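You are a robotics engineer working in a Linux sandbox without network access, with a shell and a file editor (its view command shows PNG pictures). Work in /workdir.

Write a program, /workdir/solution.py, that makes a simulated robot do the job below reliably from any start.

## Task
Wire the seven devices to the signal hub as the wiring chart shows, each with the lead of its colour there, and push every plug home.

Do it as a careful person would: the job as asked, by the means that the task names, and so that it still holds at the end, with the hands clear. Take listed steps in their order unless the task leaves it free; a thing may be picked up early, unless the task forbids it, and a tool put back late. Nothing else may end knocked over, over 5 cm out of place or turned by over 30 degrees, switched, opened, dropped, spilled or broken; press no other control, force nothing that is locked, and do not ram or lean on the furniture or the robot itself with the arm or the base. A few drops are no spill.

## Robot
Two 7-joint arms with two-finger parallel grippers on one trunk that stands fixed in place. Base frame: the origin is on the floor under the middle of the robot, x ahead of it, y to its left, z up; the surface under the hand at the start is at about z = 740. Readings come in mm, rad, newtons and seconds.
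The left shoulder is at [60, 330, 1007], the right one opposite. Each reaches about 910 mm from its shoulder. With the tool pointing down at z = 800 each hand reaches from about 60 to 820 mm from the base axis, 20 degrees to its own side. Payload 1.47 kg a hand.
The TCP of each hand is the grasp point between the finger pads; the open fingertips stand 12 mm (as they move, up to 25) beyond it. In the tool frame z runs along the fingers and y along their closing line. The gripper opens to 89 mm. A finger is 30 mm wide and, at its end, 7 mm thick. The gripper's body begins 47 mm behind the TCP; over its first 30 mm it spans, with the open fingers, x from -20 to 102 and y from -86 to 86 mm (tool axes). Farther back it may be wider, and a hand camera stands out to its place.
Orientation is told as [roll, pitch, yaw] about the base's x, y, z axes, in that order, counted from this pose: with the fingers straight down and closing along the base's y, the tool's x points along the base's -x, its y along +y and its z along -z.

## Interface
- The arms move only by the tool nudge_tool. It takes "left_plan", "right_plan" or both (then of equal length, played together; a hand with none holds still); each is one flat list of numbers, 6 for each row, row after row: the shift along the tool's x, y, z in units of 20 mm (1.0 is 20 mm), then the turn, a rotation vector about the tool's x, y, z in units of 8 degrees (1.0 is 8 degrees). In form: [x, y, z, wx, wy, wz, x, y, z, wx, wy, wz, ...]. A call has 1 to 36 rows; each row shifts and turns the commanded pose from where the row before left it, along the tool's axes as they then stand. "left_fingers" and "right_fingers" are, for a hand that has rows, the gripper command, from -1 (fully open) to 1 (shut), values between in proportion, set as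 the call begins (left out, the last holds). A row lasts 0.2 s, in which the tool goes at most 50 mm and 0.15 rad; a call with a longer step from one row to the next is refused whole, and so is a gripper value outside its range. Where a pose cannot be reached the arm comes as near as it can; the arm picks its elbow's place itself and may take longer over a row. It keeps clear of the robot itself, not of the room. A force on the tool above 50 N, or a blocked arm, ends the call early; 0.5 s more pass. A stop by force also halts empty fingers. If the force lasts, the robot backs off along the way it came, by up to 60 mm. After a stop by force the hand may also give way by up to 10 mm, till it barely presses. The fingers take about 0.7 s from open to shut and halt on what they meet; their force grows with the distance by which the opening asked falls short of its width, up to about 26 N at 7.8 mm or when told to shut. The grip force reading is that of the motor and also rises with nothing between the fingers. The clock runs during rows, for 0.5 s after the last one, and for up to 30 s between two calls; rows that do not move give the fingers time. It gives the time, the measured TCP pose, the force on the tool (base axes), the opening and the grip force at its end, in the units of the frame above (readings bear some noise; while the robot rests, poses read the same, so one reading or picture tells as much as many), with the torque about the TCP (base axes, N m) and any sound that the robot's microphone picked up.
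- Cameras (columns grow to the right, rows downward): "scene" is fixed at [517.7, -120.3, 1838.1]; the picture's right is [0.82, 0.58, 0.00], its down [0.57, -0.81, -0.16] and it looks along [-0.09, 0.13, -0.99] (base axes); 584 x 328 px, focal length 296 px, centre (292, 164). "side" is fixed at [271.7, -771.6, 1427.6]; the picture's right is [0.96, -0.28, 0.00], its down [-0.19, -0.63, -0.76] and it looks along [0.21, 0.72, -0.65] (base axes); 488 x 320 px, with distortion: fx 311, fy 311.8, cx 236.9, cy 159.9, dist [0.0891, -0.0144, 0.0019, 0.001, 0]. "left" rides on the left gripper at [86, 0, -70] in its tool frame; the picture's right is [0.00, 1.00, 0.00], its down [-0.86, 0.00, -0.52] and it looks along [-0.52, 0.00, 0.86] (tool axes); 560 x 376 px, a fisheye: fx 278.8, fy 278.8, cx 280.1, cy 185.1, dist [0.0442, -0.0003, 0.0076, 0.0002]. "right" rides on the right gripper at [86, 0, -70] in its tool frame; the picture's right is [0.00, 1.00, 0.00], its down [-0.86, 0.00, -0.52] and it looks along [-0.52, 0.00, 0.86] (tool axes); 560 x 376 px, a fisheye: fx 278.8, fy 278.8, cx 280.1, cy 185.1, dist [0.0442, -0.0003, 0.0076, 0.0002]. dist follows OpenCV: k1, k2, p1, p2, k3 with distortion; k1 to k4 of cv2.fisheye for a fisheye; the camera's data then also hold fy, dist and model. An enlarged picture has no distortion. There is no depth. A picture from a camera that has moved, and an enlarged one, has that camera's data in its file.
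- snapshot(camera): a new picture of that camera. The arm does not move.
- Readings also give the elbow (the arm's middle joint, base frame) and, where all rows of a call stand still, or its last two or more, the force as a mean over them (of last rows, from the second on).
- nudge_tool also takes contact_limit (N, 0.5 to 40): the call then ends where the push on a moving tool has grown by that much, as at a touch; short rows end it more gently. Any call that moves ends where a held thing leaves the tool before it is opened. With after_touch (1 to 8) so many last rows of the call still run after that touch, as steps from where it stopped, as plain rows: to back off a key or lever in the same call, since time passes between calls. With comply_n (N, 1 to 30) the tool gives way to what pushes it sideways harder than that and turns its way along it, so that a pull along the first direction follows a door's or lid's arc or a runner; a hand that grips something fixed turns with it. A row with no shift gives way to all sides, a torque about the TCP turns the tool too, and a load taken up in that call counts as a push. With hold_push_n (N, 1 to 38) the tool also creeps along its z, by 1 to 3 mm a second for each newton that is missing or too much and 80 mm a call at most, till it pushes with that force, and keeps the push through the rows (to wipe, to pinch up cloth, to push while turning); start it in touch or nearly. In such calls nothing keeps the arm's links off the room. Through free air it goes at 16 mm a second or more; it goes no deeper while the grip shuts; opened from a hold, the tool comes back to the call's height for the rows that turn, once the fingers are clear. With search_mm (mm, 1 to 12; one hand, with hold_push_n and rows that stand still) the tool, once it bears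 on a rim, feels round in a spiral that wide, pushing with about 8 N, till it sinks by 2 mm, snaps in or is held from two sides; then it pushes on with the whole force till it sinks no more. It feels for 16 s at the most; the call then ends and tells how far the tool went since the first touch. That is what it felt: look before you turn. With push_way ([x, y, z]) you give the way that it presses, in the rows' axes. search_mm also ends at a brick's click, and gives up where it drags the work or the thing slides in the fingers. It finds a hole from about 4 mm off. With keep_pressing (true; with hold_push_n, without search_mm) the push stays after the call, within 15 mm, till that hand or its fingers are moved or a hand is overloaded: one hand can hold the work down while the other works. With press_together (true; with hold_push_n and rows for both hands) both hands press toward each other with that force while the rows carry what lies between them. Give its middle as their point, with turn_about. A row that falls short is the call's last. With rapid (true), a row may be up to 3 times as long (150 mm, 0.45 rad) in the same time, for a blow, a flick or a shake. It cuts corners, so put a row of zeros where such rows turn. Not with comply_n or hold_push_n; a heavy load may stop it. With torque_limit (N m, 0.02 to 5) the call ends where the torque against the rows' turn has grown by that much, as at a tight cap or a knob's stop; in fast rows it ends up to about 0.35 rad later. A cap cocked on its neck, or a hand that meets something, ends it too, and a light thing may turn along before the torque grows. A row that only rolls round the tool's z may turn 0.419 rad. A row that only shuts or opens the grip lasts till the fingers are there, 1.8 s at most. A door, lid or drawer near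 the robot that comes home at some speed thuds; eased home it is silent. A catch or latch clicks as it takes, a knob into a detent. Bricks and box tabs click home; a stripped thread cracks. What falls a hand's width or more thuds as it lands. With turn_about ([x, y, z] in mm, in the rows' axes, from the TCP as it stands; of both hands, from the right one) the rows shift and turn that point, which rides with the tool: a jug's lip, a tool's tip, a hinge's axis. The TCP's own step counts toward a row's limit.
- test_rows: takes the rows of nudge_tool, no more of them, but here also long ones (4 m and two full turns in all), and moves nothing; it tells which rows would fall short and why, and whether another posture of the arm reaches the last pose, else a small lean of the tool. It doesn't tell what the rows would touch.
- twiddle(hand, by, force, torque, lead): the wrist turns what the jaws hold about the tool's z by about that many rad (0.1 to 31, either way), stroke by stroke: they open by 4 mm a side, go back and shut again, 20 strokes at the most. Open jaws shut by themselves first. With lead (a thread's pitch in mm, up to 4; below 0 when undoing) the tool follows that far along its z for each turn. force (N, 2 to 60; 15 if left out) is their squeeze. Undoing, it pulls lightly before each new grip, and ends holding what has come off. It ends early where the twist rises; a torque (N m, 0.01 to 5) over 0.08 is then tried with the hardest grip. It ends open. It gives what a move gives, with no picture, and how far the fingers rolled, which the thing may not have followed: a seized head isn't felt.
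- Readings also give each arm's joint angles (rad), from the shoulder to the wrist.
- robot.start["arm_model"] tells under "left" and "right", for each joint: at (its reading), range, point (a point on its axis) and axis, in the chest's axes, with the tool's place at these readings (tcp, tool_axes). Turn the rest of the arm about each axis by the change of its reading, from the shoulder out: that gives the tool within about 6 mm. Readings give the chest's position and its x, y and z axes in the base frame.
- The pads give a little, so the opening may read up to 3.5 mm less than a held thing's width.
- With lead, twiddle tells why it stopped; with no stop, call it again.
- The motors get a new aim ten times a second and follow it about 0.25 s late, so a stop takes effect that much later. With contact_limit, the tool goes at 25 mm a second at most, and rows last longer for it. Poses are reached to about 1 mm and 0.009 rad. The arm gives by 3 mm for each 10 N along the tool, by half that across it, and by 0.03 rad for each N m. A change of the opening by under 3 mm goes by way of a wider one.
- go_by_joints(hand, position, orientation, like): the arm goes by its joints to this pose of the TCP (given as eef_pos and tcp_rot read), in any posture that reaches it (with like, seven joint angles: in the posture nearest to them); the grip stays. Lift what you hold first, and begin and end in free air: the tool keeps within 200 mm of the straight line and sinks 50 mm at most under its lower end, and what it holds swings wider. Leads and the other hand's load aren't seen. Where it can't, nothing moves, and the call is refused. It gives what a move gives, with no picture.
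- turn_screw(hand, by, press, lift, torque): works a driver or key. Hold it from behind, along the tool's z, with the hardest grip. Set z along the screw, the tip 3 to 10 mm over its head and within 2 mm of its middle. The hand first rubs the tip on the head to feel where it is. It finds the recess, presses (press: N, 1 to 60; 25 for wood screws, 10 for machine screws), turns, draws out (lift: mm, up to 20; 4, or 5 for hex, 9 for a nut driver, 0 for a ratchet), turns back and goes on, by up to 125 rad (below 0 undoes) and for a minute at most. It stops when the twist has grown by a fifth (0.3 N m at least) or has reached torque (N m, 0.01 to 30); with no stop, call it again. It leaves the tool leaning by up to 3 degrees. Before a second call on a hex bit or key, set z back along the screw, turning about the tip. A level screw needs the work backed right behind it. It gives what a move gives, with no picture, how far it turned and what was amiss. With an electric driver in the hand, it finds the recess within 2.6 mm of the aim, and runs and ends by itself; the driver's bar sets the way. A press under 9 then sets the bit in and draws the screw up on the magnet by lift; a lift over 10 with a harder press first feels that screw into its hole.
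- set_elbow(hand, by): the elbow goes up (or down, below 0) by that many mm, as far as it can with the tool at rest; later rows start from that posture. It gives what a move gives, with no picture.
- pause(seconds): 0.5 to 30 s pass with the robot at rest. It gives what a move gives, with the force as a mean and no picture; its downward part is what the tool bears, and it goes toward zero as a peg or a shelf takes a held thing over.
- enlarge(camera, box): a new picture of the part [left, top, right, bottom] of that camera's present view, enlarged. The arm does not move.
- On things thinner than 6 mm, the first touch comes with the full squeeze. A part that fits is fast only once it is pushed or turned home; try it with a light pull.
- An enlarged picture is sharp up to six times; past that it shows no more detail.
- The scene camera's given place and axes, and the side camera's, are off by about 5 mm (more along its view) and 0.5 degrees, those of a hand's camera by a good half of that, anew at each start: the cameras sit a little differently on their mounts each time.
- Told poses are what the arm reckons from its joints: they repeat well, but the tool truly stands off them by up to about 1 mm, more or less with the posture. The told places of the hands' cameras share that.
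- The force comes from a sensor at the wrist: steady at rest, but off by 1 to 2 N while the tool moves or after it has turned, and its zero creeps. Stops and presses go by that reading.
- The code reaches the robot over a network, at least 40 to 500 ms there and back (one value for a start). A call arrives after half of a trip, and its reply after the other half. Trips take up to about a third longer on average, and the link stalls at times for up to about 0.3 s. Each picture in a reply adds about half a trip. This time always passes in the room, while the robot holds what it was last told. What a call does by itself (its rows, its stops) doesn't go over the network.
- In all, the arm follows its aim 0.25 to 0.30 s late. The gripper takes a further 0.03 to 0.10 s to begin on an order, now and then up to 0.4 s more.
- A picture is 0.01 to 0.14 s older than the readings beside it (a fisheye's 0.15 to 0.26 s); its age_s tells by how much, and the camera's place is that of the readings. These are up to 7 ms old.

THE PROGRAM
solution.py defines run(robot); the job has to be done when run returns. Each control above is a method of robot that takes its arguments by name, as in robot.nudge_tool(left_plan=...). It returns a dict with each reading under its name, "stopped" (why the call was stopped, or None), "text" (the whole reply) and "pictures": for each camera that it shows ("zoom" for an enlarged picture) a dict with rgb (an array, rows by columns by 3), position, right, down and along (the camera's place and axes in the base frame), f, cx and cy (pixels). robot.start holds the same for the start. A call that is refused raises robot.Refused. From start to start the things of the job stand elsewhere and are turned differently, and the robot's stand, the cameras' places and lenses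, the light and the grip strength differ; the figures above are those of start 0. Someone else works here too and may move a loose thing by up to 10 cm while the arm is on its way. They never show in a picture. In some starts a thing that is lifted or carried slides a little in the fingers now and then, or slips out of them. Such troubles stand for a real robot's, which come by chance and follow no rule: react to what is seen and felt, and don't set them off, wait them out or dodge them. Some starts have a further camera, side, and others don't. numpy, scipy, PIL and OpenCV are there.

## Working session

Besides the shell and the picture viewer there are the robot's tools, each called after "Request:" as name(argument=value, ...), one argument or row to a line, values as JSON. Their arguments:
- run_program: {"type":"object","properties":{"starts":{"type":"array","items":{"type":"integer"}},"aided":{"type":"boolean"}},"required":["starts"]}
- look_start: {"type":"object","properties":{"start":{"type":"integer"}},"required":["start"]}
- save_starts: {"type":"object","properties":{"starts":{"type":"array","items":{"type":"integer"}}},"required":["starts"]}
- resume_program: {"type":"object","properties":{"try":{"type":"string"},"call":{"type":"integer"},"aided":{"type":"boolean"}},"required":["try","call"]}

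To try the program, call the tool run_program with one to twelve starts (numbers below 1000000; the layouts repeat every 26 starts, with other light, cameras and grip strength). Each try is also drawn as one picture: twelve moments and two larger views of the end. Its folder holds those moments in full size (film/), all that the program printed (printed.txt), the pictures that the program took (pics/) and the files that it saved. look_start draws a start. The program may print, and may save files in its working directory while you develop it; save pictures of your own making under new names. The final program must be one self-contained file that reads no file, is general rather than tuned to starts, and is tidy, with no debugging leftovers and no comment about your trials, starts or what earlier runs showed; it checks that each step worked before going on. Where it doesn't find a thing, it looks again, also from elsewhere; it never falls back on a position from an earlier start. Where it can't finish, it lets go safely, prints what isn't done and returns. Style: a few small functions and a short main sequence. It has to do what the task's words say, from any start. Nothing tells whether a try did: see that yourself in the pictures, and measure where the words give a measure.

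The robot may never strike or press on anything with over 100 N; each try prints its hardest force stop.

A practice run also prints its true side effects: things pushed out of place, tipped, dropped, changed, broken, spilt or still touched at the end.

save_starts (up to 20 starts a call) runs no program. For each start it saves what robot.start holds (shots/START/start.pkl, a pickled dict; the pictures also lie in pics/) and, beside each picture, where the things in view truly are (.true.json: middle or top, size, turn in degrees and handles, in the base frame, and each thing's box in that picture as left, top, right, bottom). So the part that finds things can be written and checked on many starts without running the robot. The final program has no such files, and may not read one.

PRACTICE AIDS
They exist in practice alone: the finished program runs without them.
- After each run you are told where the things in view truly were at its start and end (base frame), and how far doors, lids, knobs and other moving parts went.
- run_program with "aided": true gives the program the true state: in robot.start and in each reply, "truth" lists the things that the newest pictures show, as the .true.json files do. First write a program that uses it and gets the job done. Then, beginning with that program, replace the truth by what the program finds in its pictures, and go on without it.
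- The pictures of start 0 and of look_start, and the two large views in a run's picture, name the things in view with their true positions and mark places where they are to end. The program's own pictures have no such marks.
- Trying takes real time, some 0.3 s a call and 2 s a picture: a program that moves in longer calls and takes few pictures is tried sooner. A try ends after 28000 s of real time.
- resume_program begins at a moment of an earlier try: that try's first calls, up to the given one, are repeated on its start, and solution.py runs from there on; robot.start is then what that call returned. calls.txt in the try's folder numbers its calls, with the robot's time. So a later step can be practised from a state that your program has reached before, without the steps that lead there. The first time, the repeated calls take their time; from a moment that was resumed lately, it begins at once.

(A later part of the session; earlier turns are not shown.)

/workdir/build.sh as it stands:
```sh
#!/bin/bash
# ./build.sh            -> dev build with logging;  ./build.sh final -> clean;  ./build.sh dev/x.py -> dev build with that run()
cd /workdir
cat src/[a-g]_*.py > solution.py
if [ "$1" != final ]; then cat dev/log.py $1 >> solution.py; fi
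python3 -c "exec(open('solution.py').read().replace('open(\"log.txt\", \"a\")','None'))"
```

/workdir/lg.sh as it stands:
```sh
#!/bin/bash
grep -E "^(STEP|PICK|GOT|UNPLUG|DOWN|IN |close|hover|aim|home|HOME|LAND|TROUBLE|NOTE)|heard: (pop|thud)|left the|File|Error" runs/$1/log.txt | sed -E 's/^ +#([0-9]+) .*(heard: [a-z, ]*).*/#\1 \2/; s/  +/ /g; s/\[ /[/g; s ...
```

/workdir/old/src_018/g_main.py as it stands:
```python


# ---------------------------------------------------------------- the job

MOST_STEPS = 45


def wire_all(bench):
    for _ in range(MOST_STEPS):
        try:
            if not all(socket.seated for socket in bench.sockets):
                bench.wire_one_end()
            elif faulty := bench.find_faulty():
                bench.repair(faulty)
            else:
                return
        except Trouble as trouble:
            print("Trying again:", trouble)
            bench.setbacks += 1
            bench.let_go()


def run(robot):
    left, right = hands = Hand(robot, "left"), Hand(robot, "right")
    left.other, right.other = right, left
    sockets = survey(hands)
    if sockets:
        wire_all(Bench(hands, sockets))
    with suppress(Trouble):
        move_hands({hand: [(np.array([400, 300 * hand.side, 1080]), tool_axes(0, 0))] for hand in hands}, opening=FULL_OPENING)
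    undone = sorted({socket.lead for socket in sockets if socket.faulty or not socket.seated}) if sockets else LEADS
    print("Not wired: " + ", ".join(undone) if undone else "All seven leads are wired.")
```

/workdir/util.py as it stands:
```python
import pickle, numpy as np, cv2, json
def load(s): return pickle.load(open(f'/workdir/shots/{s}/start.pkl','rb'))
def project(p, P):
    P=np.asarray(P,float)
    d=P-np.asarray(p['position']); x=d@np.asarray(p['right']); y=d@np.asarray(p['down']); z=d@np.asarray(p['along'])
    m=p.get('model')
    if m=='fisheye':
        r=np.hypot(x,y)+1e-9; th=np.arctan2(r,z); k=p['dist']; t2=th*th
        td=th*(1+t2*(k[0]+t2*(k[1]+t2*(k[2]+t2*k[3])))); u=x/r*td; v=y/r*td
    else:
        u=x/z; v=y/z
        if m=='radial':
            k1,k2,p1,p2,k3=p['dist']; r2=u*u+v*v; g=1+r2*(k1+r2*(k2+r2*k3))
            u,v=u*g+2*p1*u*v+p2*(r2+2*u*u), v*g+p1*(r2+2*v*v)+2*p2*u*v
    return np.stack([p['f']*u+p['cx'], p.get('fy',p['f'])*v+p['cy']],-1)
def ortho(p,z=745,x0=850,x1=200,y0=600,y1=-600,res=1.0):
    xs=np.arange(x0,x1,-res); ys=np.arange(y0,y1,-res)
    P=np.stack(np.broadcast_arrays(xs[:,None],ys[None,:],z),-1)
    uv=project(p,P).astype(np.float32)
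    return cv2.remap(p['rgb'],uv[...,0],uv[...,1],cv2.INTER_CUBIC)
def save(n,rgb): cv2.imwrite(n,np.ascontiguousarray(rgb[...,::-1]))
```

```bash
cd /workdir && cat src/f_work.py src/g_main.py dev/log.py
```

```text
# ---------------------------------------------------------------- what a hand does with a lead

GRIP_OPENING = 26.0
PLUG_WIDTHS, CABLE_WIDTHS = (13.0, 18.5), (1.0, 7.5)
HANG_HEIGHT, HANG_TILT = 1320.0, 1.0           # held like this, a lead hangs clear of the mat
PUSH = 19.0                                    # newtons


def holding_pose(centre, yaw=0.0, pitch=0.0):
    pose = Pose(centre, yaw, TILT + pitch)
    return pose - pose.axes @ PLUG_IN_HAND


def picking_pose(hand, plug):
    return holding_pose(plug.centre, hand.nearest_yaw(plug.centre, plug.yaw), plug.pitch)


def seated_pose(socket):
    return holding_pose(socket.centre - PLUG_COLLAR * X)


def hanging_pose(spot):
    return Pose([spot[0] + 60, spot[1], HANG_HEIGHT], tilt=HANG_TILT)


def cable_pose(hand, stretch):
    return Pose([*stretch.centre[:2], TABLE + FINGER_TIP + 1], hand.side * ((hand.side * stretch.yaw + 0.5) % np.pi - 0.5))


def hover(hand, pose):
    hand.approach(pose + 75 * Z + 15 * pose.axes[:, 0])


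def feel_down(hand, pose):
    hand.travel(pose + 26 * Z, rest=1)
    hand.move(pose, step=3, contact_limit=4)
    if hand.position[2] > pose.position[2] + 8:
        raise Trouble("the fingers find no room")


def release(hand):
    hand.move(opening=GRIP_OPENING, rest=2)
    hand.shift(90 * Z - 15 * X, step=25)


def check_grip(hand, widths=PLUG_WIDTHS):
    if not widths[0] < hand.opening < widths[1]:
        release(hand)
        raise Trouble(f"the {hand.name} hand has no proper hold")


def grip_plug(hand, pose):
    """Shuts the fingers on a plug; grips higher if a cable has come between them too."""
    feel_down(hand, pose)
    hand.move(opening=0, rest=2)
    if hand.opening > PLUG_WIDTHS[1]:
        hand.move(opening=GRIP_OPENING, rest=2)
        hand.shift(max(pose.position[2] + 5 - hand.position[2], 1) * Z)
        hand.move(opening=0, rest=2)
    check_grip(hand)


def grip_cable(hand, stretch):
    hover(hand, cable_pose(hand, stretch))
    _, _, seen = look_closely(hand, stretch, cable_pattern)
    feel_down(hand, cable_pose(hand, seen))
    hand.move(cable_pose(hand, seen), opening=0, rest=2)
    check_grip(hand, CABLE_WIDTHS)


def grip_seated(hand, socket):
    hover(hand, seated_pose(socket))
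    centre = inspect(hand, socket)
    if not socket.seated:
        raise Trouble(f"a {socket.lead} plug has come out")
    grip_plug(hand, holding_pose(centre))


def unplug(hand, socket):
    grip_seated(hand, socket)
    hand.shift(-35 * X, step=5)
    socket.seated = False
    check_grip(hand)


def press_home(hand, socket):
    grip_seated(hand, socket)
    hand.shift(20 * X, step=2.2, contact_limit=PUSH)
    release(hand)


def lift_clear(hand, front):
    """Lifts what the hand holds till the lead hangs free of all others."""
    x, y, _ = hand.position
    hand.travel(hand.pose + 40 * Z, Pose([min(x, front - 170), y, 1000], tilt=0.4),
                Pose([min(x, front - 200), hand.side * max(hand.side * y, -130), HANG_HEIGHT], tilt=HANG_TILT), step=22)


def lift_a_little(hand, front):
    x, y, z = hand.position
    hand.travel(hand.pose + 40 * (z < 860) * Z, Pose([min(x, front - 110), y, 900], tilt=TILT), step=25)


def lay_free_end(hand, spot, toward):
    """Lowers a hanging lead so that its free plug comes to lie at the spot, pointing at the row."""
    x, y, _ = spot
    hand.travel(hanging_pose(spot), step=14, rest=3)
    hand.travel(Pose([x + 50, y, 1270], tilt=HANG_TILT), Pose([x - 10, y, 1170], tilt=0.8),
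                Pose([x - 40, y + 30 * np.sign(toward - y), 1000], tilt=0.4), step=20)


def put_down(hand, spot):
    pose = holding_pose(spot)
    hand.travel(pose + 100 * Z, pose + 22 * Z, step=25)
    hand.move(pose + Z, step=3, contact_limit=3)
    release(hand)


def plug_in(hand, socket):
    """Feels along the line of sight till the tip meets the socket, then pushes till the plug snaps home."""
    hand.travel(seated_pose(socket) - 70 * X + 100 * Z, step=25)
    for _ in range(2):
        hand.travel(seated_pose(socket) - 40 * X - 3 * Z, step=25, rest=2)
        check_grip(hand)
        mouth, sight = aim(hand, socket)
        hand.travel(mouth - 10 * sight, step=10, rest=2)
        snaps = hand.snaps
        hand.move(mouth + 8 * sight, step=1.6, contact_limit=3)
        hand.shift(22 * X, step=2.2, contact_limit=PUSH)
        if hand.snaps == snaps and hand.opening > PLUG_WIDTHS[0]:
            hand.move(rest=2, hold_push_n=PUSH - 2, search_mm=5, push_way=(hand.axes.T @ X).tolist())
        if hand.snaps > snaps:
            socket.seated, socket.gap = True, 0.0
            return release(hand)
        hand.shift(-20 * X, step=5)
    raise Trouble(f"the {socket.lead} plug does not go in")


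# ---------------------------------------------------------------- what to do next

SNUG, LOOSE = 0.6, 2.0     # a plug that seems farther than the first from home is pressed again; past the second it is not home


class Bench:
    def __init__(self, hands, sockets):
        self.hands, self.sockets = hands, sockets
        self.front, self.middle, _ = np.mean([sockets[0].centre, sockets[-1].centre], 0)
        self.map, self.plugs = None, []
        self.failures, self.setbacks = [], 0

    def ends(self, lead, seated=None):
        return [socket for socket in self.sockets if socket.lead == lead and seated in (None, socket.seated)]

    def hand_for(self, socket):
        return self.hands[int(socket.centre[1] < 0)]

    def look_at_mat(self):
        """Maps the mat and finds the loose plugs; after a setback it looks from another place."""
        aside = (0, 30, -30)[self.setbacks % 3]
        move_hands({hand: [Pose([self.front - 200, self.middle + aside + 235 * hand.side, 1070])] for hand in self.hands},
                   opening=GRIP_OPENING, rest=1)
        views = [[hand.look(np.array([self.front - 185, hand.position[1] + y, TABLE]), 190) for y in (-140, 140)]
                 for hand in self.hands]
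        area = (self.front - 12, self.middle + 600), (360, 1200)
        loose = [lead for lead in LEADS if self.ends(lead, False)]
        found = [plug for pictures in views for plug in ColourMap(pictures, *area).find(plug_pattern, loose)]
        self.plugs = distinct([plug for plug in found if plug.centre[0] < self.front - 22])
        self.map = ColourMap(sum(views, []), *area)

    def clear_spot(self, wish, needed, wanted=None):
        """A place near the wished one with few leads around it that is as needed and, if it can be, as wanted."""
        spots = grid(np.array([self.front - 130, self.middle + 480, TABLE + PLUG_RADIUS]), -15 * X, -10 * Y, (7, 97))
        cost = np.linalg.norm(spots[..., :2] - wish, axis=-1) / 2000 - self.map.at(blur(self.map.layers[MAT], 20), spots)
        spots = list(filter(needed, spots.reshape(-1, 3)[np.argsort(cost.ravel())]))
        if not spots:
            raise Trouble("there is no free place within reach")
        return next(filter(wanted or needed, spots), spots[0])

    def has_failed(self, part):
        return any(lead == part.lead and np.linalg.norm(place - part.centre) < 15 for lead, place in self.failures)

    def can_grip(self, hand, plug, colours):
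        """Whether the wrist turns that far, the gripper stays clear of the row, and nothing is in the fingers' way."""
        pose, room = picking_pose(hand, plug), self.front - plug.centre[0]
        under_seated = any(socket.seated and room < 70 and abs(socket.centre[1] - plug.centre[1]) < 35
                           for socket in self.sockets)
        return (hand.reaches(pose) and abs(wrap(pose.yaw - plug.yaw)) < 0.3 and not under_seated and colours.clutter(plug) < 2
                and room > 20 + 70 * abs(np.sin(pose.yaw)) + 115 * max(0, -np.cos(pose.yaw)))

    def burdens(self, leads):
        """For each lead, the least chance that wired leads bury the plugs of later ones if it is wired next."""
        def cover(lead, plug):
            first, second = (socket.centre[1] for socket in self.ends(lead))
            legs = abs(first - second) / 2 * np.interp(self.front - plug.centre[0], [60, 230], [1, 0])
            return np.exp(-((abs(plug.centre[1] - (first + second) / 2) - legs) / 45) ** 2)

        covers = {lead: [{other: cover(other, plug) for other in leads} for plug in self.plugs if plug.lead == lead]
                  for lead in leads}

        def risk(order):
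            return sum(prod(min(1, 0.2 + sum(by[other] for other in order[:k])) for by in covers[lead])
                       for k, lead in enumerate(order))

        return {lead: min(risk(order) for order in permutations(leads) if order[0] == lead) for lead in leads}

    def sockets_for(self, hand, lead):
        """The lead's free sockets within the hand's reach, the one in the hub first."""
        return sorted((socket for socket in self.ends(lead, False) if hand.reaches(seated_pose(socket))),
                      key=lambda socket: abs(socket.centre[1] - self.middle))

    def best_plug(self, leads):
        """The hand and the plug of one of these leads that are the least awkward, if any can be picked up."""
        burdens = self.burdens(leads)

        def cost(choice):
            hand, plug = choice
            return (self.map.clutter(plug) + 2 * burdens[plug.lead] + 0.2 * abs(picking_pose(hand, plug).yaw)
                    + (not self.sockets_for(hand, plug.lead)) - hand.side * plug.centre[1] / 2000)

        return min(((hand, plug) for hand, plug in product(self.hands, self.plugs)
                    if plug.lead in leads and not self.has_failed(plug) and self.can_grip(hand, plug, self.map)),
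                   key=cost, default=None)

    def wire_one_end(self):
        """Plugs in one more plug, or brings a lead to lie so that this can be done."""
        self.look_at_mat()
        loose = [lead for lead in LEADS if self.ends(lead, False)]
        leads = [lead for lead in loose if self.ends(lead, True)] or loose
        if choice := self.best_plug(leads):
            hand, plug = choice
            self.pick(self.grip_loose, hand, plug)
            self.deliver(hand, plug.lead)
        elif seated := self.ends(leads[0], True):
            unplug(self.hand_for(seated[0]), seated[0])
            self.deliver(self.hand_for(seated[0]), leads[0])
        else:
            self.shake_out(leads)

    def pick(self, grip, hand, part):
        """Grips a part; if that fails, it is not tried again while it lies there."""
        self.failures.append((part.lead, part.centre))
        grip(hand, part)
        self.failures = [failure for failure in self.failures if failure[0] != part.lead]

    def grip_loose(self, hand, plug):
        for _ in range(2):
            hover(hand, picking_pose(hand, plug))
            plug, colours = measure_plug(hand, plug)
            if not self.can_grip(hand, plug, colours):
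                break
            if abs(picking_pose(hand, plug).yaw - hand.pose.yaw) < 0.5:
                return grip_plug(hand, picking_pose(hand, plug))
        raise Trouble(f"the {plug.lead} plug cannot be gripped as it lies")

    def deliver(self, hand, lead):
        """Takes a held plug to a socket, or toward the other hand. A loose lead's other plug is laid ready first."""
        socket = next(iter(self.sockets_for(hand, lead)), None)
        later = next((end for end in self.ends(lead, False) if end is not socket), socket)
        takers = [taker for taker in self.hands if taker.reaches(seated_pose(later))]

        def handy(spot):
            return any(taker.reaches(holding_pose(spot), margin=35) for taker in takers)

        if self.ends(lead, True):
            lift_a_little(hand, self.front)
        else:
            lift_clear(hand, self.front)
            spot = self.clear_spot([self.front - 180, later.centre[1]], lambda spot: (
                hand.reaches(hanging_pose(spot)) and (not socket or 80 < abs(spot[1] - socket.centre[1]) < 230)), handy)
            lay_free_end(hand, spot, socket.centre[1] if socket else hand.side * 1000)
        if socket:
            plug_in(hand, socket)
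        else:
            self.put_aside(hand, lead, handy)

    def put_aside(self, hand, lead=None, wanted=None):
        tethers = [socket.centre[1] for socket in self.ends(lead, True)]
        put_down(hand, self.clear_spot(hand.position[:2], lambda spot: (
            hand.reaches(holding_pose(spot)) and 30 < abs(spot[1] - hand.position[1]) < 200
            and all(abs(spot[1] - y) < 280 for y in tethers)), wanted))

    def shake_out(self, leads):
        """Draws a lead whose plugs cannot be gripped out by its cable and lays it down on top of the others."""
        choices = [(-stretch.score + (stretch.centre[0] - hand.side * stretch.centre[1]) / 4000, hand, stretch)
                   for stretch, hand in product(self.map.find(cable_pattern, leads), self.hands)
                   if stretch.centre[0] < self.front - 110 and not self.has_failed(stretch)
                   and hand.reaches(cable_pose(hand, stretch))]
        if not choices:
            self.failures = []
            raise Trouble("no loose lead can be picked up")
        _, hand, stretch = min(choices, key=lambda choice: choice[0])
        self.pick(grip_cable, hand, stretch)
        lift_clear(hand, self.front)
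        wish = [self.front - 130, np.mean([socket.centre[1] for socket in self.ends(stretch.lead)])]
        lay_free_end(hand, self.clear_spot(wish, lambda spot: hand.reaches(hanging_pose(spot))), hand.side * 1000)
        self.put_aside(hand, wanted=lambda spot: hand.side * (spot[1] - hand.position[1]) > 140)

    def let_go(self):
        """Lays down whatever a hand still holds and parks the hands."""
        for hand in self.hands:
            with suppress(Trouble):
                if CABLE_WIDTHS[0] < hand.opening < PLUG_WIDTHS[1]:
                    lift_a_little(hand, self.front)
                    self.put_aside(hand)
            with suppress(Trouble):
                if hand.position[2] < 830:
                    release(hand)
        for hand in self.hands:
            hand.reset()

    def inspect_all(self):
        for places in ((290, -95), (95, -290)):
            move_hands({hand: [Pose([self.front - 60, self.middle + y, 940], tilt=0.3)] for hand, y in zip(self.hands, places)},
                       opening=GRIP_OPENING, rest=2)
            for socket, hand in product(self.sockets, self.hands):
                if abs(socket.centre[1] - hand.position[1]) < 105:
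                    inspect(hand, socket)

    def mend(self):
        """Looks at every socket and sees to the plugs that are not home; tells whether nothing was left to do."""
        self.inspect_all()
        faulty = [socket for socket in self.sockets
                  if socket.seated and socket.repairs < 3 and socket.gap > (LOOSE if socket.repairs else SNUG)]
        for socket in faulty:
            socket.repairs += 1
            if socket.repairs == 1 and socket.gap < PLUG_TIP - PLUG_COLLAR:
                press_home(self.hand_for(socket), socket)
            else:
                unplug(self.hand_for(socket), socket)
                self.let_go()
        return not faulty and all(socket.seated for socket in self.sockets)


# ---------------------------------------------------------------- the job

MOST_STEPS = 60


def wire_all(bench):
    for _ in range(MOST_STEPS):
        try:
            if not all(socket.seated for socket in bench.sockets):
                bench.wire_one_end()
            elif bench.mend():
                return
        except Trouble as trouble:
            print("Trying again:", trouble)
            bench.setbacks += 1
            bench.let_go()


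def run(robot):
    left, right = hands = Hand(robot, "left"), Hand(robot, "right")
    left.other, right.other = right, left
    sockets = survey(hands)
    if sockets:
        wire_all(Bench(hands, sockets))
    with suppress(Trouble):
        move_hands({hand: [hand.parked] for hand in hands}, opening=FULL_OPENING)
    undone = sorted({socket.lead for socket in sockets if not socket.seated or socket.gap > LOOSE}) if sockets else LEADS
    print("Not wired: " + ", ".join(undone) if undone else "All seven leads are wired.")


# ---------------------------------------------------------------- dev hooks
import pickle, time, traceback
np.set_printoptions(suppress=True, linewidth=220, precision=1)
_LOG = open("log.txt", "a")
_R = [None]
def log(*a):
    print(*a, file=_LOG, flush=True)
def keep(name, thing):
    pickle.dump(thing, open(f"{name}{_R[0].n}.pkl", "wb"))
class Logged:
    def __init__(s, robot):
        s.robot = robot; s.start = dict(robot.start); lens = dict(f=278.8, cx=280.1, cy=185.1, rgb=np.zeros((376, 560, 3), np.uint8)); s.start["pictures"] = {"left": lens, "right": lens, **(robot.start.get("pictures") or {})}; s.Refused = robot.Refused; s.n = 0; s.last = robot.start; _R[0] = s
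    def __getattr__(s, name):
        def call(**k):
            r = getattr(s.robot, name)(**k); s.n += 1
            if name in ("enlarge", "snapshot"):
                log(f"   #{s.n} {name} {k}", [l for l in r["text"].split("\n") if "heard" in l] or "")
                return r
            s.last = r
            extra = [l for l in r["text"].split("\n") if not l.startswith(("left_", "right_", "chest", "t:", "left joints", "right joints", "stopped")) and l.strip()]
            opts = {a: (round(b, 2) if isinstance(b, float) else b) for a, b in k.items() if not a.endswith("_plan") and a != "push_way"}
            for h in ("left", "right"):
                if (h + "_plan" in k or k.get("hand") == h or name == "pause") and h + "_eef_pos" in r:
                    log(f"   #{s.n} t{r['t']:.0f} {h[0]} rows{len(k.get(h+'_plan', []))//6} {opts} at {r[h+'_eef_pos']} {r[h+'_tcp_rot']} F{r[h+'_ft_force']} op{r[h+'_opening']} J{np.round(r[h+'_joint angles'],2).tolist()} {r['stopped'] or ''} {extra or ''}")
            return r
        return call
def _hook(owner, name, before=None, after=None):
    f = owner[name] if isinstance(owner, dict) else getattr(owner, name)
    def g(*a, **k):
        if _R[0] is None: return f(*a, **k)
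        if before: before(*a, **k)
        r = f(*a, **k)
        if after: after(r, *a, **k)
        return r
    owner.__setitem__(name, g) if isinstance(owner, dict) else setattr(owner, name, g)
_G = globals(); _step = [0]
def _t(self, m): Exception.__init__(self, m); _R[0] and log("TROUBLE", m)
Trouble.__init__ = _t
def _state(b):
    log("STEP", _step[0], "call", _R[0].n); _step[0] += 1
    keep("state", ([(s.centre.tolist(), s.lead, s.seated) for s in b.sockets], [h.camera_error.tolist() for h in b.hands]))
_hook(Bench, "wire_one_end", _state); _hook(Bench, "mend", _state)
def _map(r, b):
    log("PLUGS", [(p.lead[:3], p.centre[:2].round().tolist(), round(np.degrees(p.yaw)), round(float(p.score), 2), round(float(b.map.clutter(p)), 1)) for p in b.plugs])
    keep("map", (b.map.layers.argmax(0).astype(np.uint8), b.map.corner, [vars(p) for p in b.plugs]))
_hook(Bench, "look_at_mat", None, _map)
_hook(Bench, "burdens", None, lambda r, *a: len(r) > 1 and log("BURDENS", {k: round(float(v), 2) for k, v in r.items()}))
def _fit(r, picture, pose, spread):
    kind = {5: "hover", 0.6: "aim", 1.5: "home"}[spread[1]]
    if kind == "aim": log(kind, r[0][:3] - pose[:3], np.degrees(r[0][3:]), round(r[1], 2))
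    if kind != "hover" or _last[0] != _R[0].n or r[1] > _last[1]: keep(kind, (picture, r[0], pose))
    _last[:] = _R[0].n, r[1]
_last = [0, 0]
_hook(_G, "measure_plug", None, lambda r, h, p: log("hover", r[0].centre[:2].round(), round(np.degrees(r[0].yaw)), round(np.degrees(r[0].pitch)), round(r[0].score, 2), round(float(r[1].clutter(r[0])), 1)))
_hook(_G, "fit_plug", None, _fit)
_hook(Bench, "pick", lambda b, g, h, p: log("PICK", "cable" if g is grip_cable else "", h.name[0], p.lead, p.centre[:2].round(), round(np.degrees(p.yaw))), lambda r, b, g, h, p: log("GOT", h.opening, round(np.degrees(h.pose.yaw)) if abs(h.pose.yaw) > 1.5 else ""))
_hook(_G, "press_home", lambda h, s: log("NOTE press", h.name[0], s.lead, s.centre[1].round()))
_hook(_G, "unplug", lambda h, s: log("UNPLUG", h.name[0], s.lead, s.centre[1].round()))
_hook(_G, "lay_free_end", lambda h, spot, t: log("LAND", spot[:2].round()))
_hook(_G, "put_down", lambda h, spot: log("DOWN", spot[:2].round()))
_hook(_G, "plug_in", None, lambda r, h, s: log("IN", s.centre[1].round()))
_hook(_G, "inspect", None, lambda r, h, s: log("HOME" if not s.seated or s.gap > SNUG else "fine", s.lead, s.centre[1].round(), round(_last[1], 2), round(s.gap, 1)))
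_hook(_G, "find_chart", None, lambda r, p, g: (log("CHART", r[:3], np.degrees(r[3:])), keep("chart", (p, r))))
_hook(_G, "assign_leads", lambda so, c, e: keep("labels", ([s.label for s in so], c, e)), lambda r, so, c, e: log("SOCKETS", [s.lead[:3] for s in so], np.array([s.centre for s in so]).T))
_run = run
def run(robot):
    try:
        _run(Logged(robot))
    except Exception:
        log(traceback.format_exc()); print(traceback.format_exc()[-600:])
def resumed(robot, state):
    robot = Logged(robot)
    left, right = hands = Hand(robot, "left"), Hand(robot, "right")
    left.other, right.other = right, left
    for h, e in zip(hands, state[1]): h.camera_error = np.array(e)
    return hands, Bench(hands, [Socket(np.array(c), None, l, s) for c, l, s in state[0]])
```

```bash
cd /workdir && ./build.sh
```

```text
(no output)
```

Request:
run_program(
  starts=[34,35],
)

```text
start 34: the program ran to its end; ended at 741 s after 377 calls; force stops 0; side effects: none; picture: runs/019_start34/film.png
truly, at the start (base frame, mm): white lead middle [452.0, 301.0, 743.0]; white plug middle [592.0, 303.0, 747.0], turned -101.0 degrees; white plug middle [582.0, 250.0, 747.0], turned -101.0 degrees; orange lead middle [409.0, 150.0, 743.0]; orange plug middle [546.0, 173.0, 747.0], turned -91.0 degrees; orange plug middle [545.0, 119.0, 747.0], turned -91.0 degrees; black lead middle [423.0, 39.0, 743.0]; black plug middle [563.0, 48.0, 747.0], turned -97.0 degrees; black plug middle [556.0, -5.0, 747.0], turned -97.0 degrees; yellow lead middle [458.0, -78.0, 743.0]; yellow plug middle [595.0, -51.0, 747.0], turned -90.0 degrees; yellow plug middle [595.0, -105.0, 747.0], turned -90.0 degrees; grey lead middle [470.0, -178.0, 743.0]; grey plug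 middle [607.0, -149.0, 747.0], turned -89.0 degrees; grey plug middle [608.0, -203.0, 747.0], turned -89.0 degrees; blue lead middle [443.0, -316.0, 743.0]
truly, at the end (base frame, mm): white lead middle [537.0, -259.0, 756.0]; white plug middle [664.0, -159.0, 774.0], turned -90.0 degrees; white plug middle [664.0, -367.0, 774.0], turned -90.0 degrees; orange lead middle [553.0, 159.0, 762.0]; orange plug middle [664.0, 31.0, 774.0], turned -90.0 degrees; orange plug middle [664.0, 277.0, 774.0], turned 118.0 degrees; black lead middle [539.0, -110.0, 754.0]; black plug middle [664.0, -7.0, 774.0], turned -90.0 degrees; black plug middle [664.0, -227.0, 774.0], turned -90.0 degrees; yellow lead middle [541.0, 135.0, 765.0]; yellow plug middle [664.0, 69.0, 774.0], turned -90.0 degrees; yellow plug middle [664.0, 207.0, 775.0], turned -90.0 degrees; grey lead middle [563.0, -282.0, 759.0]; grey plug middle [664.0, -437.0, 774.0], turned -101.0 degrees; grey plug middle [664.0, -121.0, 774.0], turned -90.0 degrees; blue lead middle [545.0, 47.0, 763.0]
All seven leads are wired.

start 35: the program ran to its end; ended at 734 s after 395 calls; force stops 0; side effects: none; picture: runs/019_start35/film.png
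truly, at the start (base frame, mm): white lead middle [339.0, 220.0, 743.0]; white plug middle [470.0, 270.0, 747.0], turned -81.0 degrees; white plug middle [478.0, 216.0, 748.0], turned -78.0 degrees; orange lead middle [428.0, 170.0, 743.0]; orange plug middle [567.0, 173.0, 747.0], turned -100.0 degrees; orange plug middle [558.0, 120.0, 747.0], turned -100.0 degrees; black lead middle [385.0, 62.0, 743.0]; black plug middle [524.0, 47.0, 747.0], turned -107.0 degrees; black plug middle [508.0, -4.0, 747.0], turned -107.0 degrees; yellow lead middle [417.0, -55.0, 743.0]; yellow plug middle [557.0, -59.0, 747.0], turned -98.0 degrees; yellow plug middle [543.0, -113.0, 747.0], turned -106.0 degrees; grey lead middle [410.0, -142.0, 743.0]; grey plug middle [549.0, -156.0, 747.0], turned -102.0 degrees; grey plug middle [534.0, -208.0, 747.0], turned -111.0 degrees; blue lead middle [398.0, -381.0, 744.0]
truly, at the end (base frame, mm): white lead middle [487.0, -258.0, 762.0]; white plug middle [614.0, -159.0, 774.0], turned -90.0 degrees; white plug middle [614.0, -367.0, 774.0], turned -90.0 degrees; orange lead middle [504.0, 158.0, 761.0]; orange plug middle [614.0, 31.0, 774.0], turned -90.0 degrees; orange plug middle [614.0, 277.0, 775.0], turned 167.0 degrees; black lead middle [554.0, -138.0, 767.0]; black plug middle [614.0, -227.0, 774.0], turned -94.0 degrees; black plug middle [614.0, -7.0, 775.0], turned -92.0 degrees; yellow lead middle [493.0, 133.0, 768.0]; yellow plug middle [614.0, 69.0, 774.0], turned -90.0 degrees; yellow plug middle [614.0, 207.0, 775.0], turned 148.0 degrees; grey lead middle [522.0, -282.0, 769.0]; grey plug middle [614.0, -436.0, 774.0], turned 72.0 degrees; grey plug middle [614.0, -122.0, 774.0], turned -88.0 degrees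; blue lead middle [485.0, 44.0, 758.0]
All seven leads are wired.
```

```bash
cd /workdir && ./lg.sh 019_start34 && echo ---- && ./lg.sh 019_start35
```

```text
STEP 0#15|PICK r grey [609 -203] 0|hover [604 -204] 1 1 0.66 0.3|GOT 15.1 |LAND [494 -350]|aim [1.8 -0.7 -2.5] [-0.3 -0.2] 0.57|IN -122.0
 1#36|UNPLUG r grey -122.0|#47 heard: pop|LAND [554 -220]|aim [2.7 -0.8 -1.8] [-0.4 0] 0.57|IN -122.0
 2#58|PICK r grey [550 -230] -30|hover [548 -230] -33 1 0.66 0.0|GOT 15.1 |aim [3 -0.5 -3.8] [-0.4 8.5] 0.58|IN -439.0
 3#77|PICK l black [559 51] -7|hover [559 50] -7 1 0.68 0.0|GOT 14.8 |LAND [464 -140]|aim [3.3 0.6 -2.7] [0.3 -0.2] 0.62|IN -4.0
 4#98|PICK r black [484 -141] -30|hover [482 -144] -26 1 0.69 0.0|GOT 15.1 |aim [4 -0.7 -2.5] [-0.2 0.6] 0.54|IN -228.0
 5#117|PICK r blue [577 -285] 0|hover [574 -285] -3 1 0.67 0.0|GOT 15.1 |LAND [494 50]|aim [2.3 -0.7 -3.7] [-0.3 1.2] 0.61|IN -43.0
 6#138|PICK l blue [478 90] 82|hover [475 90] 87 1 0.66 0.0|GOT 15.1 87|aim [1.7 0.7 -1.9] [0.2 -0.8] 0.65|IN 138.0
 7#157|PICK r red [561 -428] 22|hover [560 -428] 24 1 0.68 0.0|GOT 15.1 |LAND [464 -310]|aim [2.7 -0.8 -3.5] [-0.4 0.3] 0.61|IN -81.0
 8#178|PICK r red [498 -276] 7|hover [498 -275] 11 6 0.68 0.7|GOT 15.1 |aim [1.9 -0.7 -0.3] [-0.3 -10.7] 0.57|IN -299.0
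 9#197|PICK l orange [547 175] 0|hover [542 175] -1 1 0.69 0.0|GOT 15.1 |LAND [464 230]|aim [2.2 0.8 -2.3] [-0.1 -0.6] 0.62|IN 34.0
 10#218|PICK l orange [438 237] 82|hover [435 234] 82 1 0.68 0.0|GOT 14.8 |aim [2.3 0.4 -2.4] [0.2 0.7] 0.65|IN 279.0
 11#237|PICK r yellow [591 -48] 0|hover [591 -51] 0 1 0.69 0.1|GOT 15.1 |LAND [464 -10]|aim [0.9 -0.7 -2.7] [-0.6 6] 0.62|IN 72.0
 12#258|PICK l yellow [408 13] -53|hover [407 11] -50 0 0.7 0.2|GOT 15.1 |aim [3 0.5 -2.4] [-0.5 0.4] 0.65|IN 209.0
 13#277|PICK l white [595 306] -7|hover [588 305] -11 1 0.67 0.0|GOT 15.1 |LAND [464 -20]|DOWN [464 -30]
 14#294|PICK r white [468 -29] 0|hover [464 -30] -3 0 0.66 0.2|GOT 14.8 |LAND [494 -380]|aim [1.9 -0.5 -2.2] [-0.4 1.8] 0.58|IN -160.0
 15#315|PICK r white [505 -384] -45|hover [505 -383] -45 0 0.64 0.8|GOT 15.1 |aim [1.3 -0.6 -2.3] [-0.5 -0.4] 0.51|IN -368.0
 16#334|HOME blue -43.0 0.58 0.7|NOTE press r blue -43.0
 17#359|
----
STEP 0#15|PICK l orange [566 172] -7|hover [561 172] -10 1 0.71 0.0|GOT 14.8 |LAND [412 250]|aim [1 -0.8 -2.9] [-0.2 -0.4] 0.62|IN 30.0
 1#36|PICK l orange [413 235] 60|hover [409 235] 61 0 0.6 1.3|GOT 14.8 |aim [1.7 -0.3 -2.6] [0.1 1.8] 0.62|IN 276.0
 2#55|PICK r yellow [555 -60] -7|hover [553 -58] -8 0 0.7 0.0|GOT 14.8 |LAND [412 150]|aim [1.6 0.6 -2.9] [-0.1 0.7] 0.63|IN 68.0
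 3#76|PICK l yellow [389 139] 112|hover [385 142] 117 1 0.69 0.2|GOT 14.8 117|aim [1.2 -0.3 -2.4] [0.4 0.1] 0.64|IN 206.0
 4#95|PICK r red [558 -459] -15|hover [555 -458] -13 1 0.7 0.0|GOT 14.8 |LAND [412 -260]|aim [2.7 0.8 -2.5] [0.1 0.9] 0.6|IN -82.0
 5#116|PICK r red [474 -251] -38|hover [471 -246] -34 1 0.71 0.0|GOT 15.2 |aim [2.9 0.7 -2.3] [-0.4 0.1] 0.62|IN -296.0
 6#135|PICK r black [504 -5] -15|hover [503 -2] -17 1 0.69 0.0|GOT 15.2 |LAND [412 -230]|aim [3.7 0.9 -2.3] [0.2 0.5] 0.61|IN -8.0
 7#156|PICK r black [467 -216] -7|hover [464 -216] -9 1 0.67 0.6|GOT 15.2 |aim [1.9 0.8 -2.9] [-0.4 -1] 0.54|IN -226.0
 8#175|PICK r grey [531 -204] -15|hover [529 -205] -20 0 0.49 1.3|GOT 14.8 |#186 heard: pop, pop|LAND [427 -350]|aim [2 0.6 -1.6] [0.3 0.6] 0.47|IN -120.0
 9#196|PICK r grey [488 -333] -22|hover [483 -331] -20 2 0.66 0.2|GOT 15.2 |aim [1.4 0.6 -3] [-0.1 -0.3] 0.61|IN -436.0
 10#215|PICK r blue [518 -297] 90|hover [518 -298] 87 1 0.56 0.0|GOT 15.2 -273|LAND [427 50]|aim [1.7 0.4 -2.8] [-0.1 -2.3] 0.6|IN -47.0
 11#237|PICK l blue [401 40] 22|hover [399 43] 24 1 0.68 0.0|GOT 14.8 |aim [1.7 -0.4 -2.6] [0.2 -0.3] 0.62|IN 135.0
 12#256|PICK r white [470 270] 7|hover [465 270] 6 0 0.68 0.7|GOT 15.2 |LAND [427 -380]|aim [2 0.6 -3] [0.2 -0.1] 0.56|IN -158.0
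 13#278|PICK r white [431 -402] -60|hover [429 -403] -63 0 0.59 1.1|GOT 14.8 |aim [1.8 0.7 -1.4] [-0.4 0.5] 0.51|IN -366.0
 14#297|HOME black -226.0 0.16 inf|HOME black -8.0 0.22 0.4
 15#314|PICK r black [470 -291] -112|hover [468 -294] -112 1 0.58 1.5|GOT 17.5 -111|LAND [412 -150]|aim [1.3 1 -1.4] [-0.2 0.3] 0.61|IN -8.0
 16#335|UNPLUG r black -8.0|#346 heard: pop|LAND [412 -90]|aim [0.2 0.6 -2.1] [-0.3 0.9] 0.63|IN -8.0
 17#357|PICK r black [468 -194] 90|hover [465 -183] 79 -17 0.57 1.0|GOT 15.6 -273|aim [-4.6 0.5 -2] [-0.6 3] 0.53|IN -226.0
 18#377|
```

View /workdir/runs/019_start34/film.png

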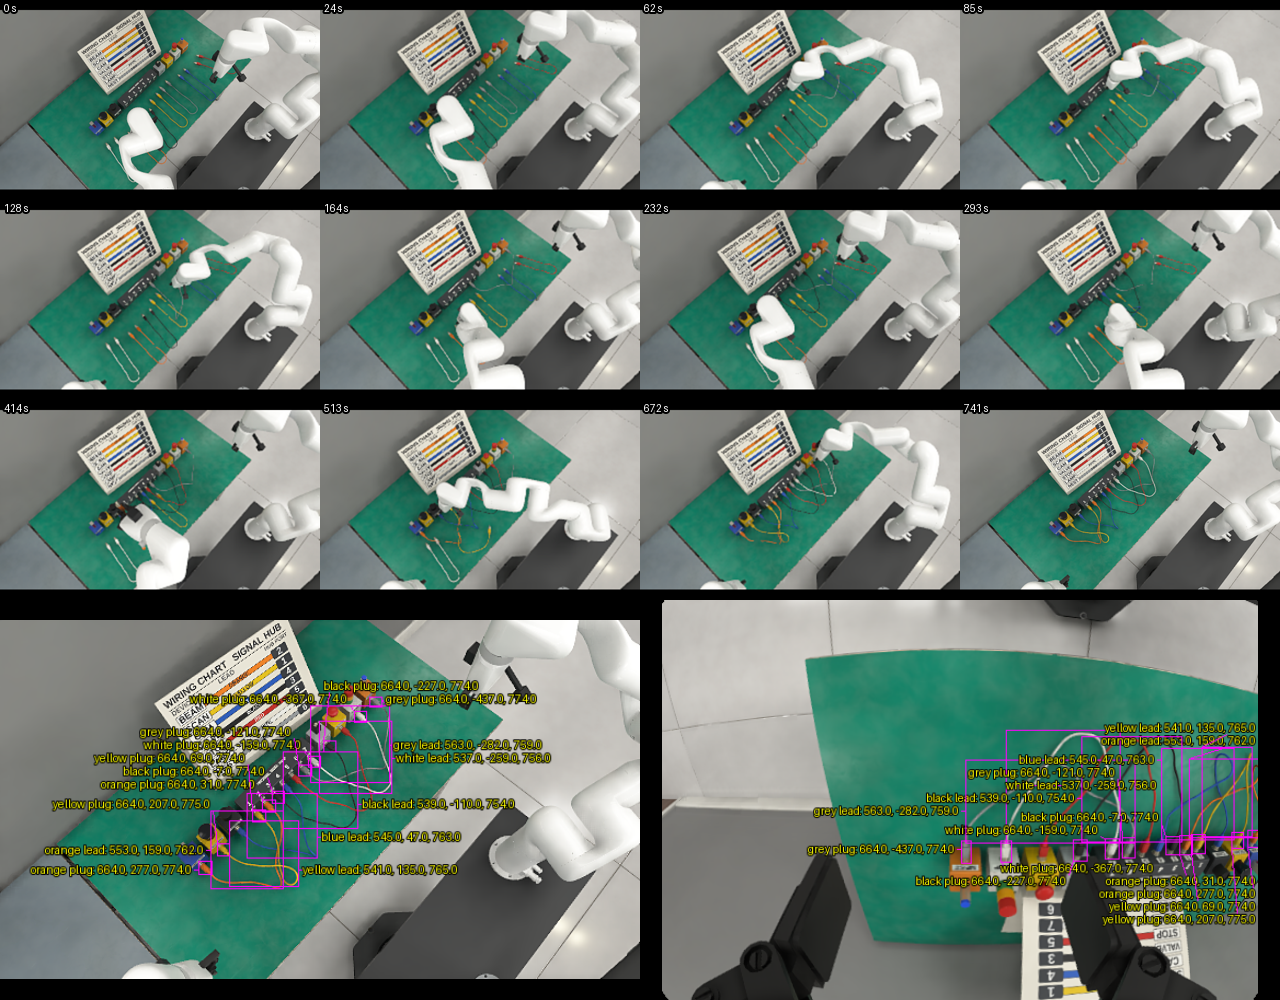

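```bash
cd /workdir && cat maps.py && grep -E "^PLUGS" runs/019_start34/log.txt | sed -n 2p && python3 maps.py 019_start34 1 2 && cp view/a.png view/b.png && python3 maps.py 019_start35 8 9 14 15 16
```

```text
import sys,glob,pickle,numpy as np,cv2,re
from util import save
pal=np.array([(255,0,0),(255,130,0),(255,255,0),(0,80,255),(0,0,0),(150,150,150),(255,255,255),(30,110,90)],np.uint8)
d=sys.argv[1]; fs=sorted(glob.glob(f'runs/{d}/map*.pkl'),key=lambda f:int(re.findall(r'\d+',f)[-1]))
idx=[int(a) for a in sys.argv[2:]] or range(len(fs))
ims=[]
for i in idx:
    lab,corner,P=pickle.load(open(fs[i],'rb')); im=pal[lab].copy()
    for p in P:
        a=((corner-p['centre'])[1::-1]/1.5); b=a-np.array([np.sin(p['yaw']),np.cos(p['yaw'])])*25
        cv2.line(im,tuple(a.astype(int).tolist()),tuple(b.astype(int).tolist()),(255,0,255),2)
    im=im[:,40:760].copy(); cv2.putText(im,str(i),(5,22),0,0.8,(255,0,255),2)
    ims.append(cv2.copyMakeBorder(im,2,2,2,2,0))
cols=2 if len(ims)<=8 else 3
while len(ims)%cols: ims.append(ims[0]*0)
o=np.vstack([np.hstack(ims[i:i+cols]) for i in range(0,len(ims),cols)])
k=min(1,1560/o.shape[1]); save('view/a.png',cv2.resize(o,None,fx=k,fy=k,interpolation=cv2.INTER_AREA))
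PLUGS [('ora', [547.0, 175.0], 0, 1.6, 0.0), ('yel', [597.0, -107.0], 0, 1.6, 0.7), ('blu', [577.0, -287.0], 0, 1.6, 0.0), ('yel', [595.0, -48.0], 0, 1.6, 0.0), ('blu', [579.0, -341.0], 0, 1.6, 0.0), ('red', [583.0, -476.0], 22, 1.59, 0.1), ('bla', [562.0, 51.0], -7, 1.59, 0.0), ('red', [562.0, -426.0], 22, 1.58, 0.0), ('ora', [546.0, 121.0], 0, 1.58, 0.0), ('bla', [553.0, -2.0], -7, 1.57, 0.0), ('whi', [594.0, 306.0], -7, 1.51, 0.1), ('whi', [582.0, 253.0], -7, 1.49, 0.1), ('gre', [526.0, -252.0], -112, 1.27, 6.0), ('gre', [552.0, -188.0], 68, 0.97, 6.0)]
```

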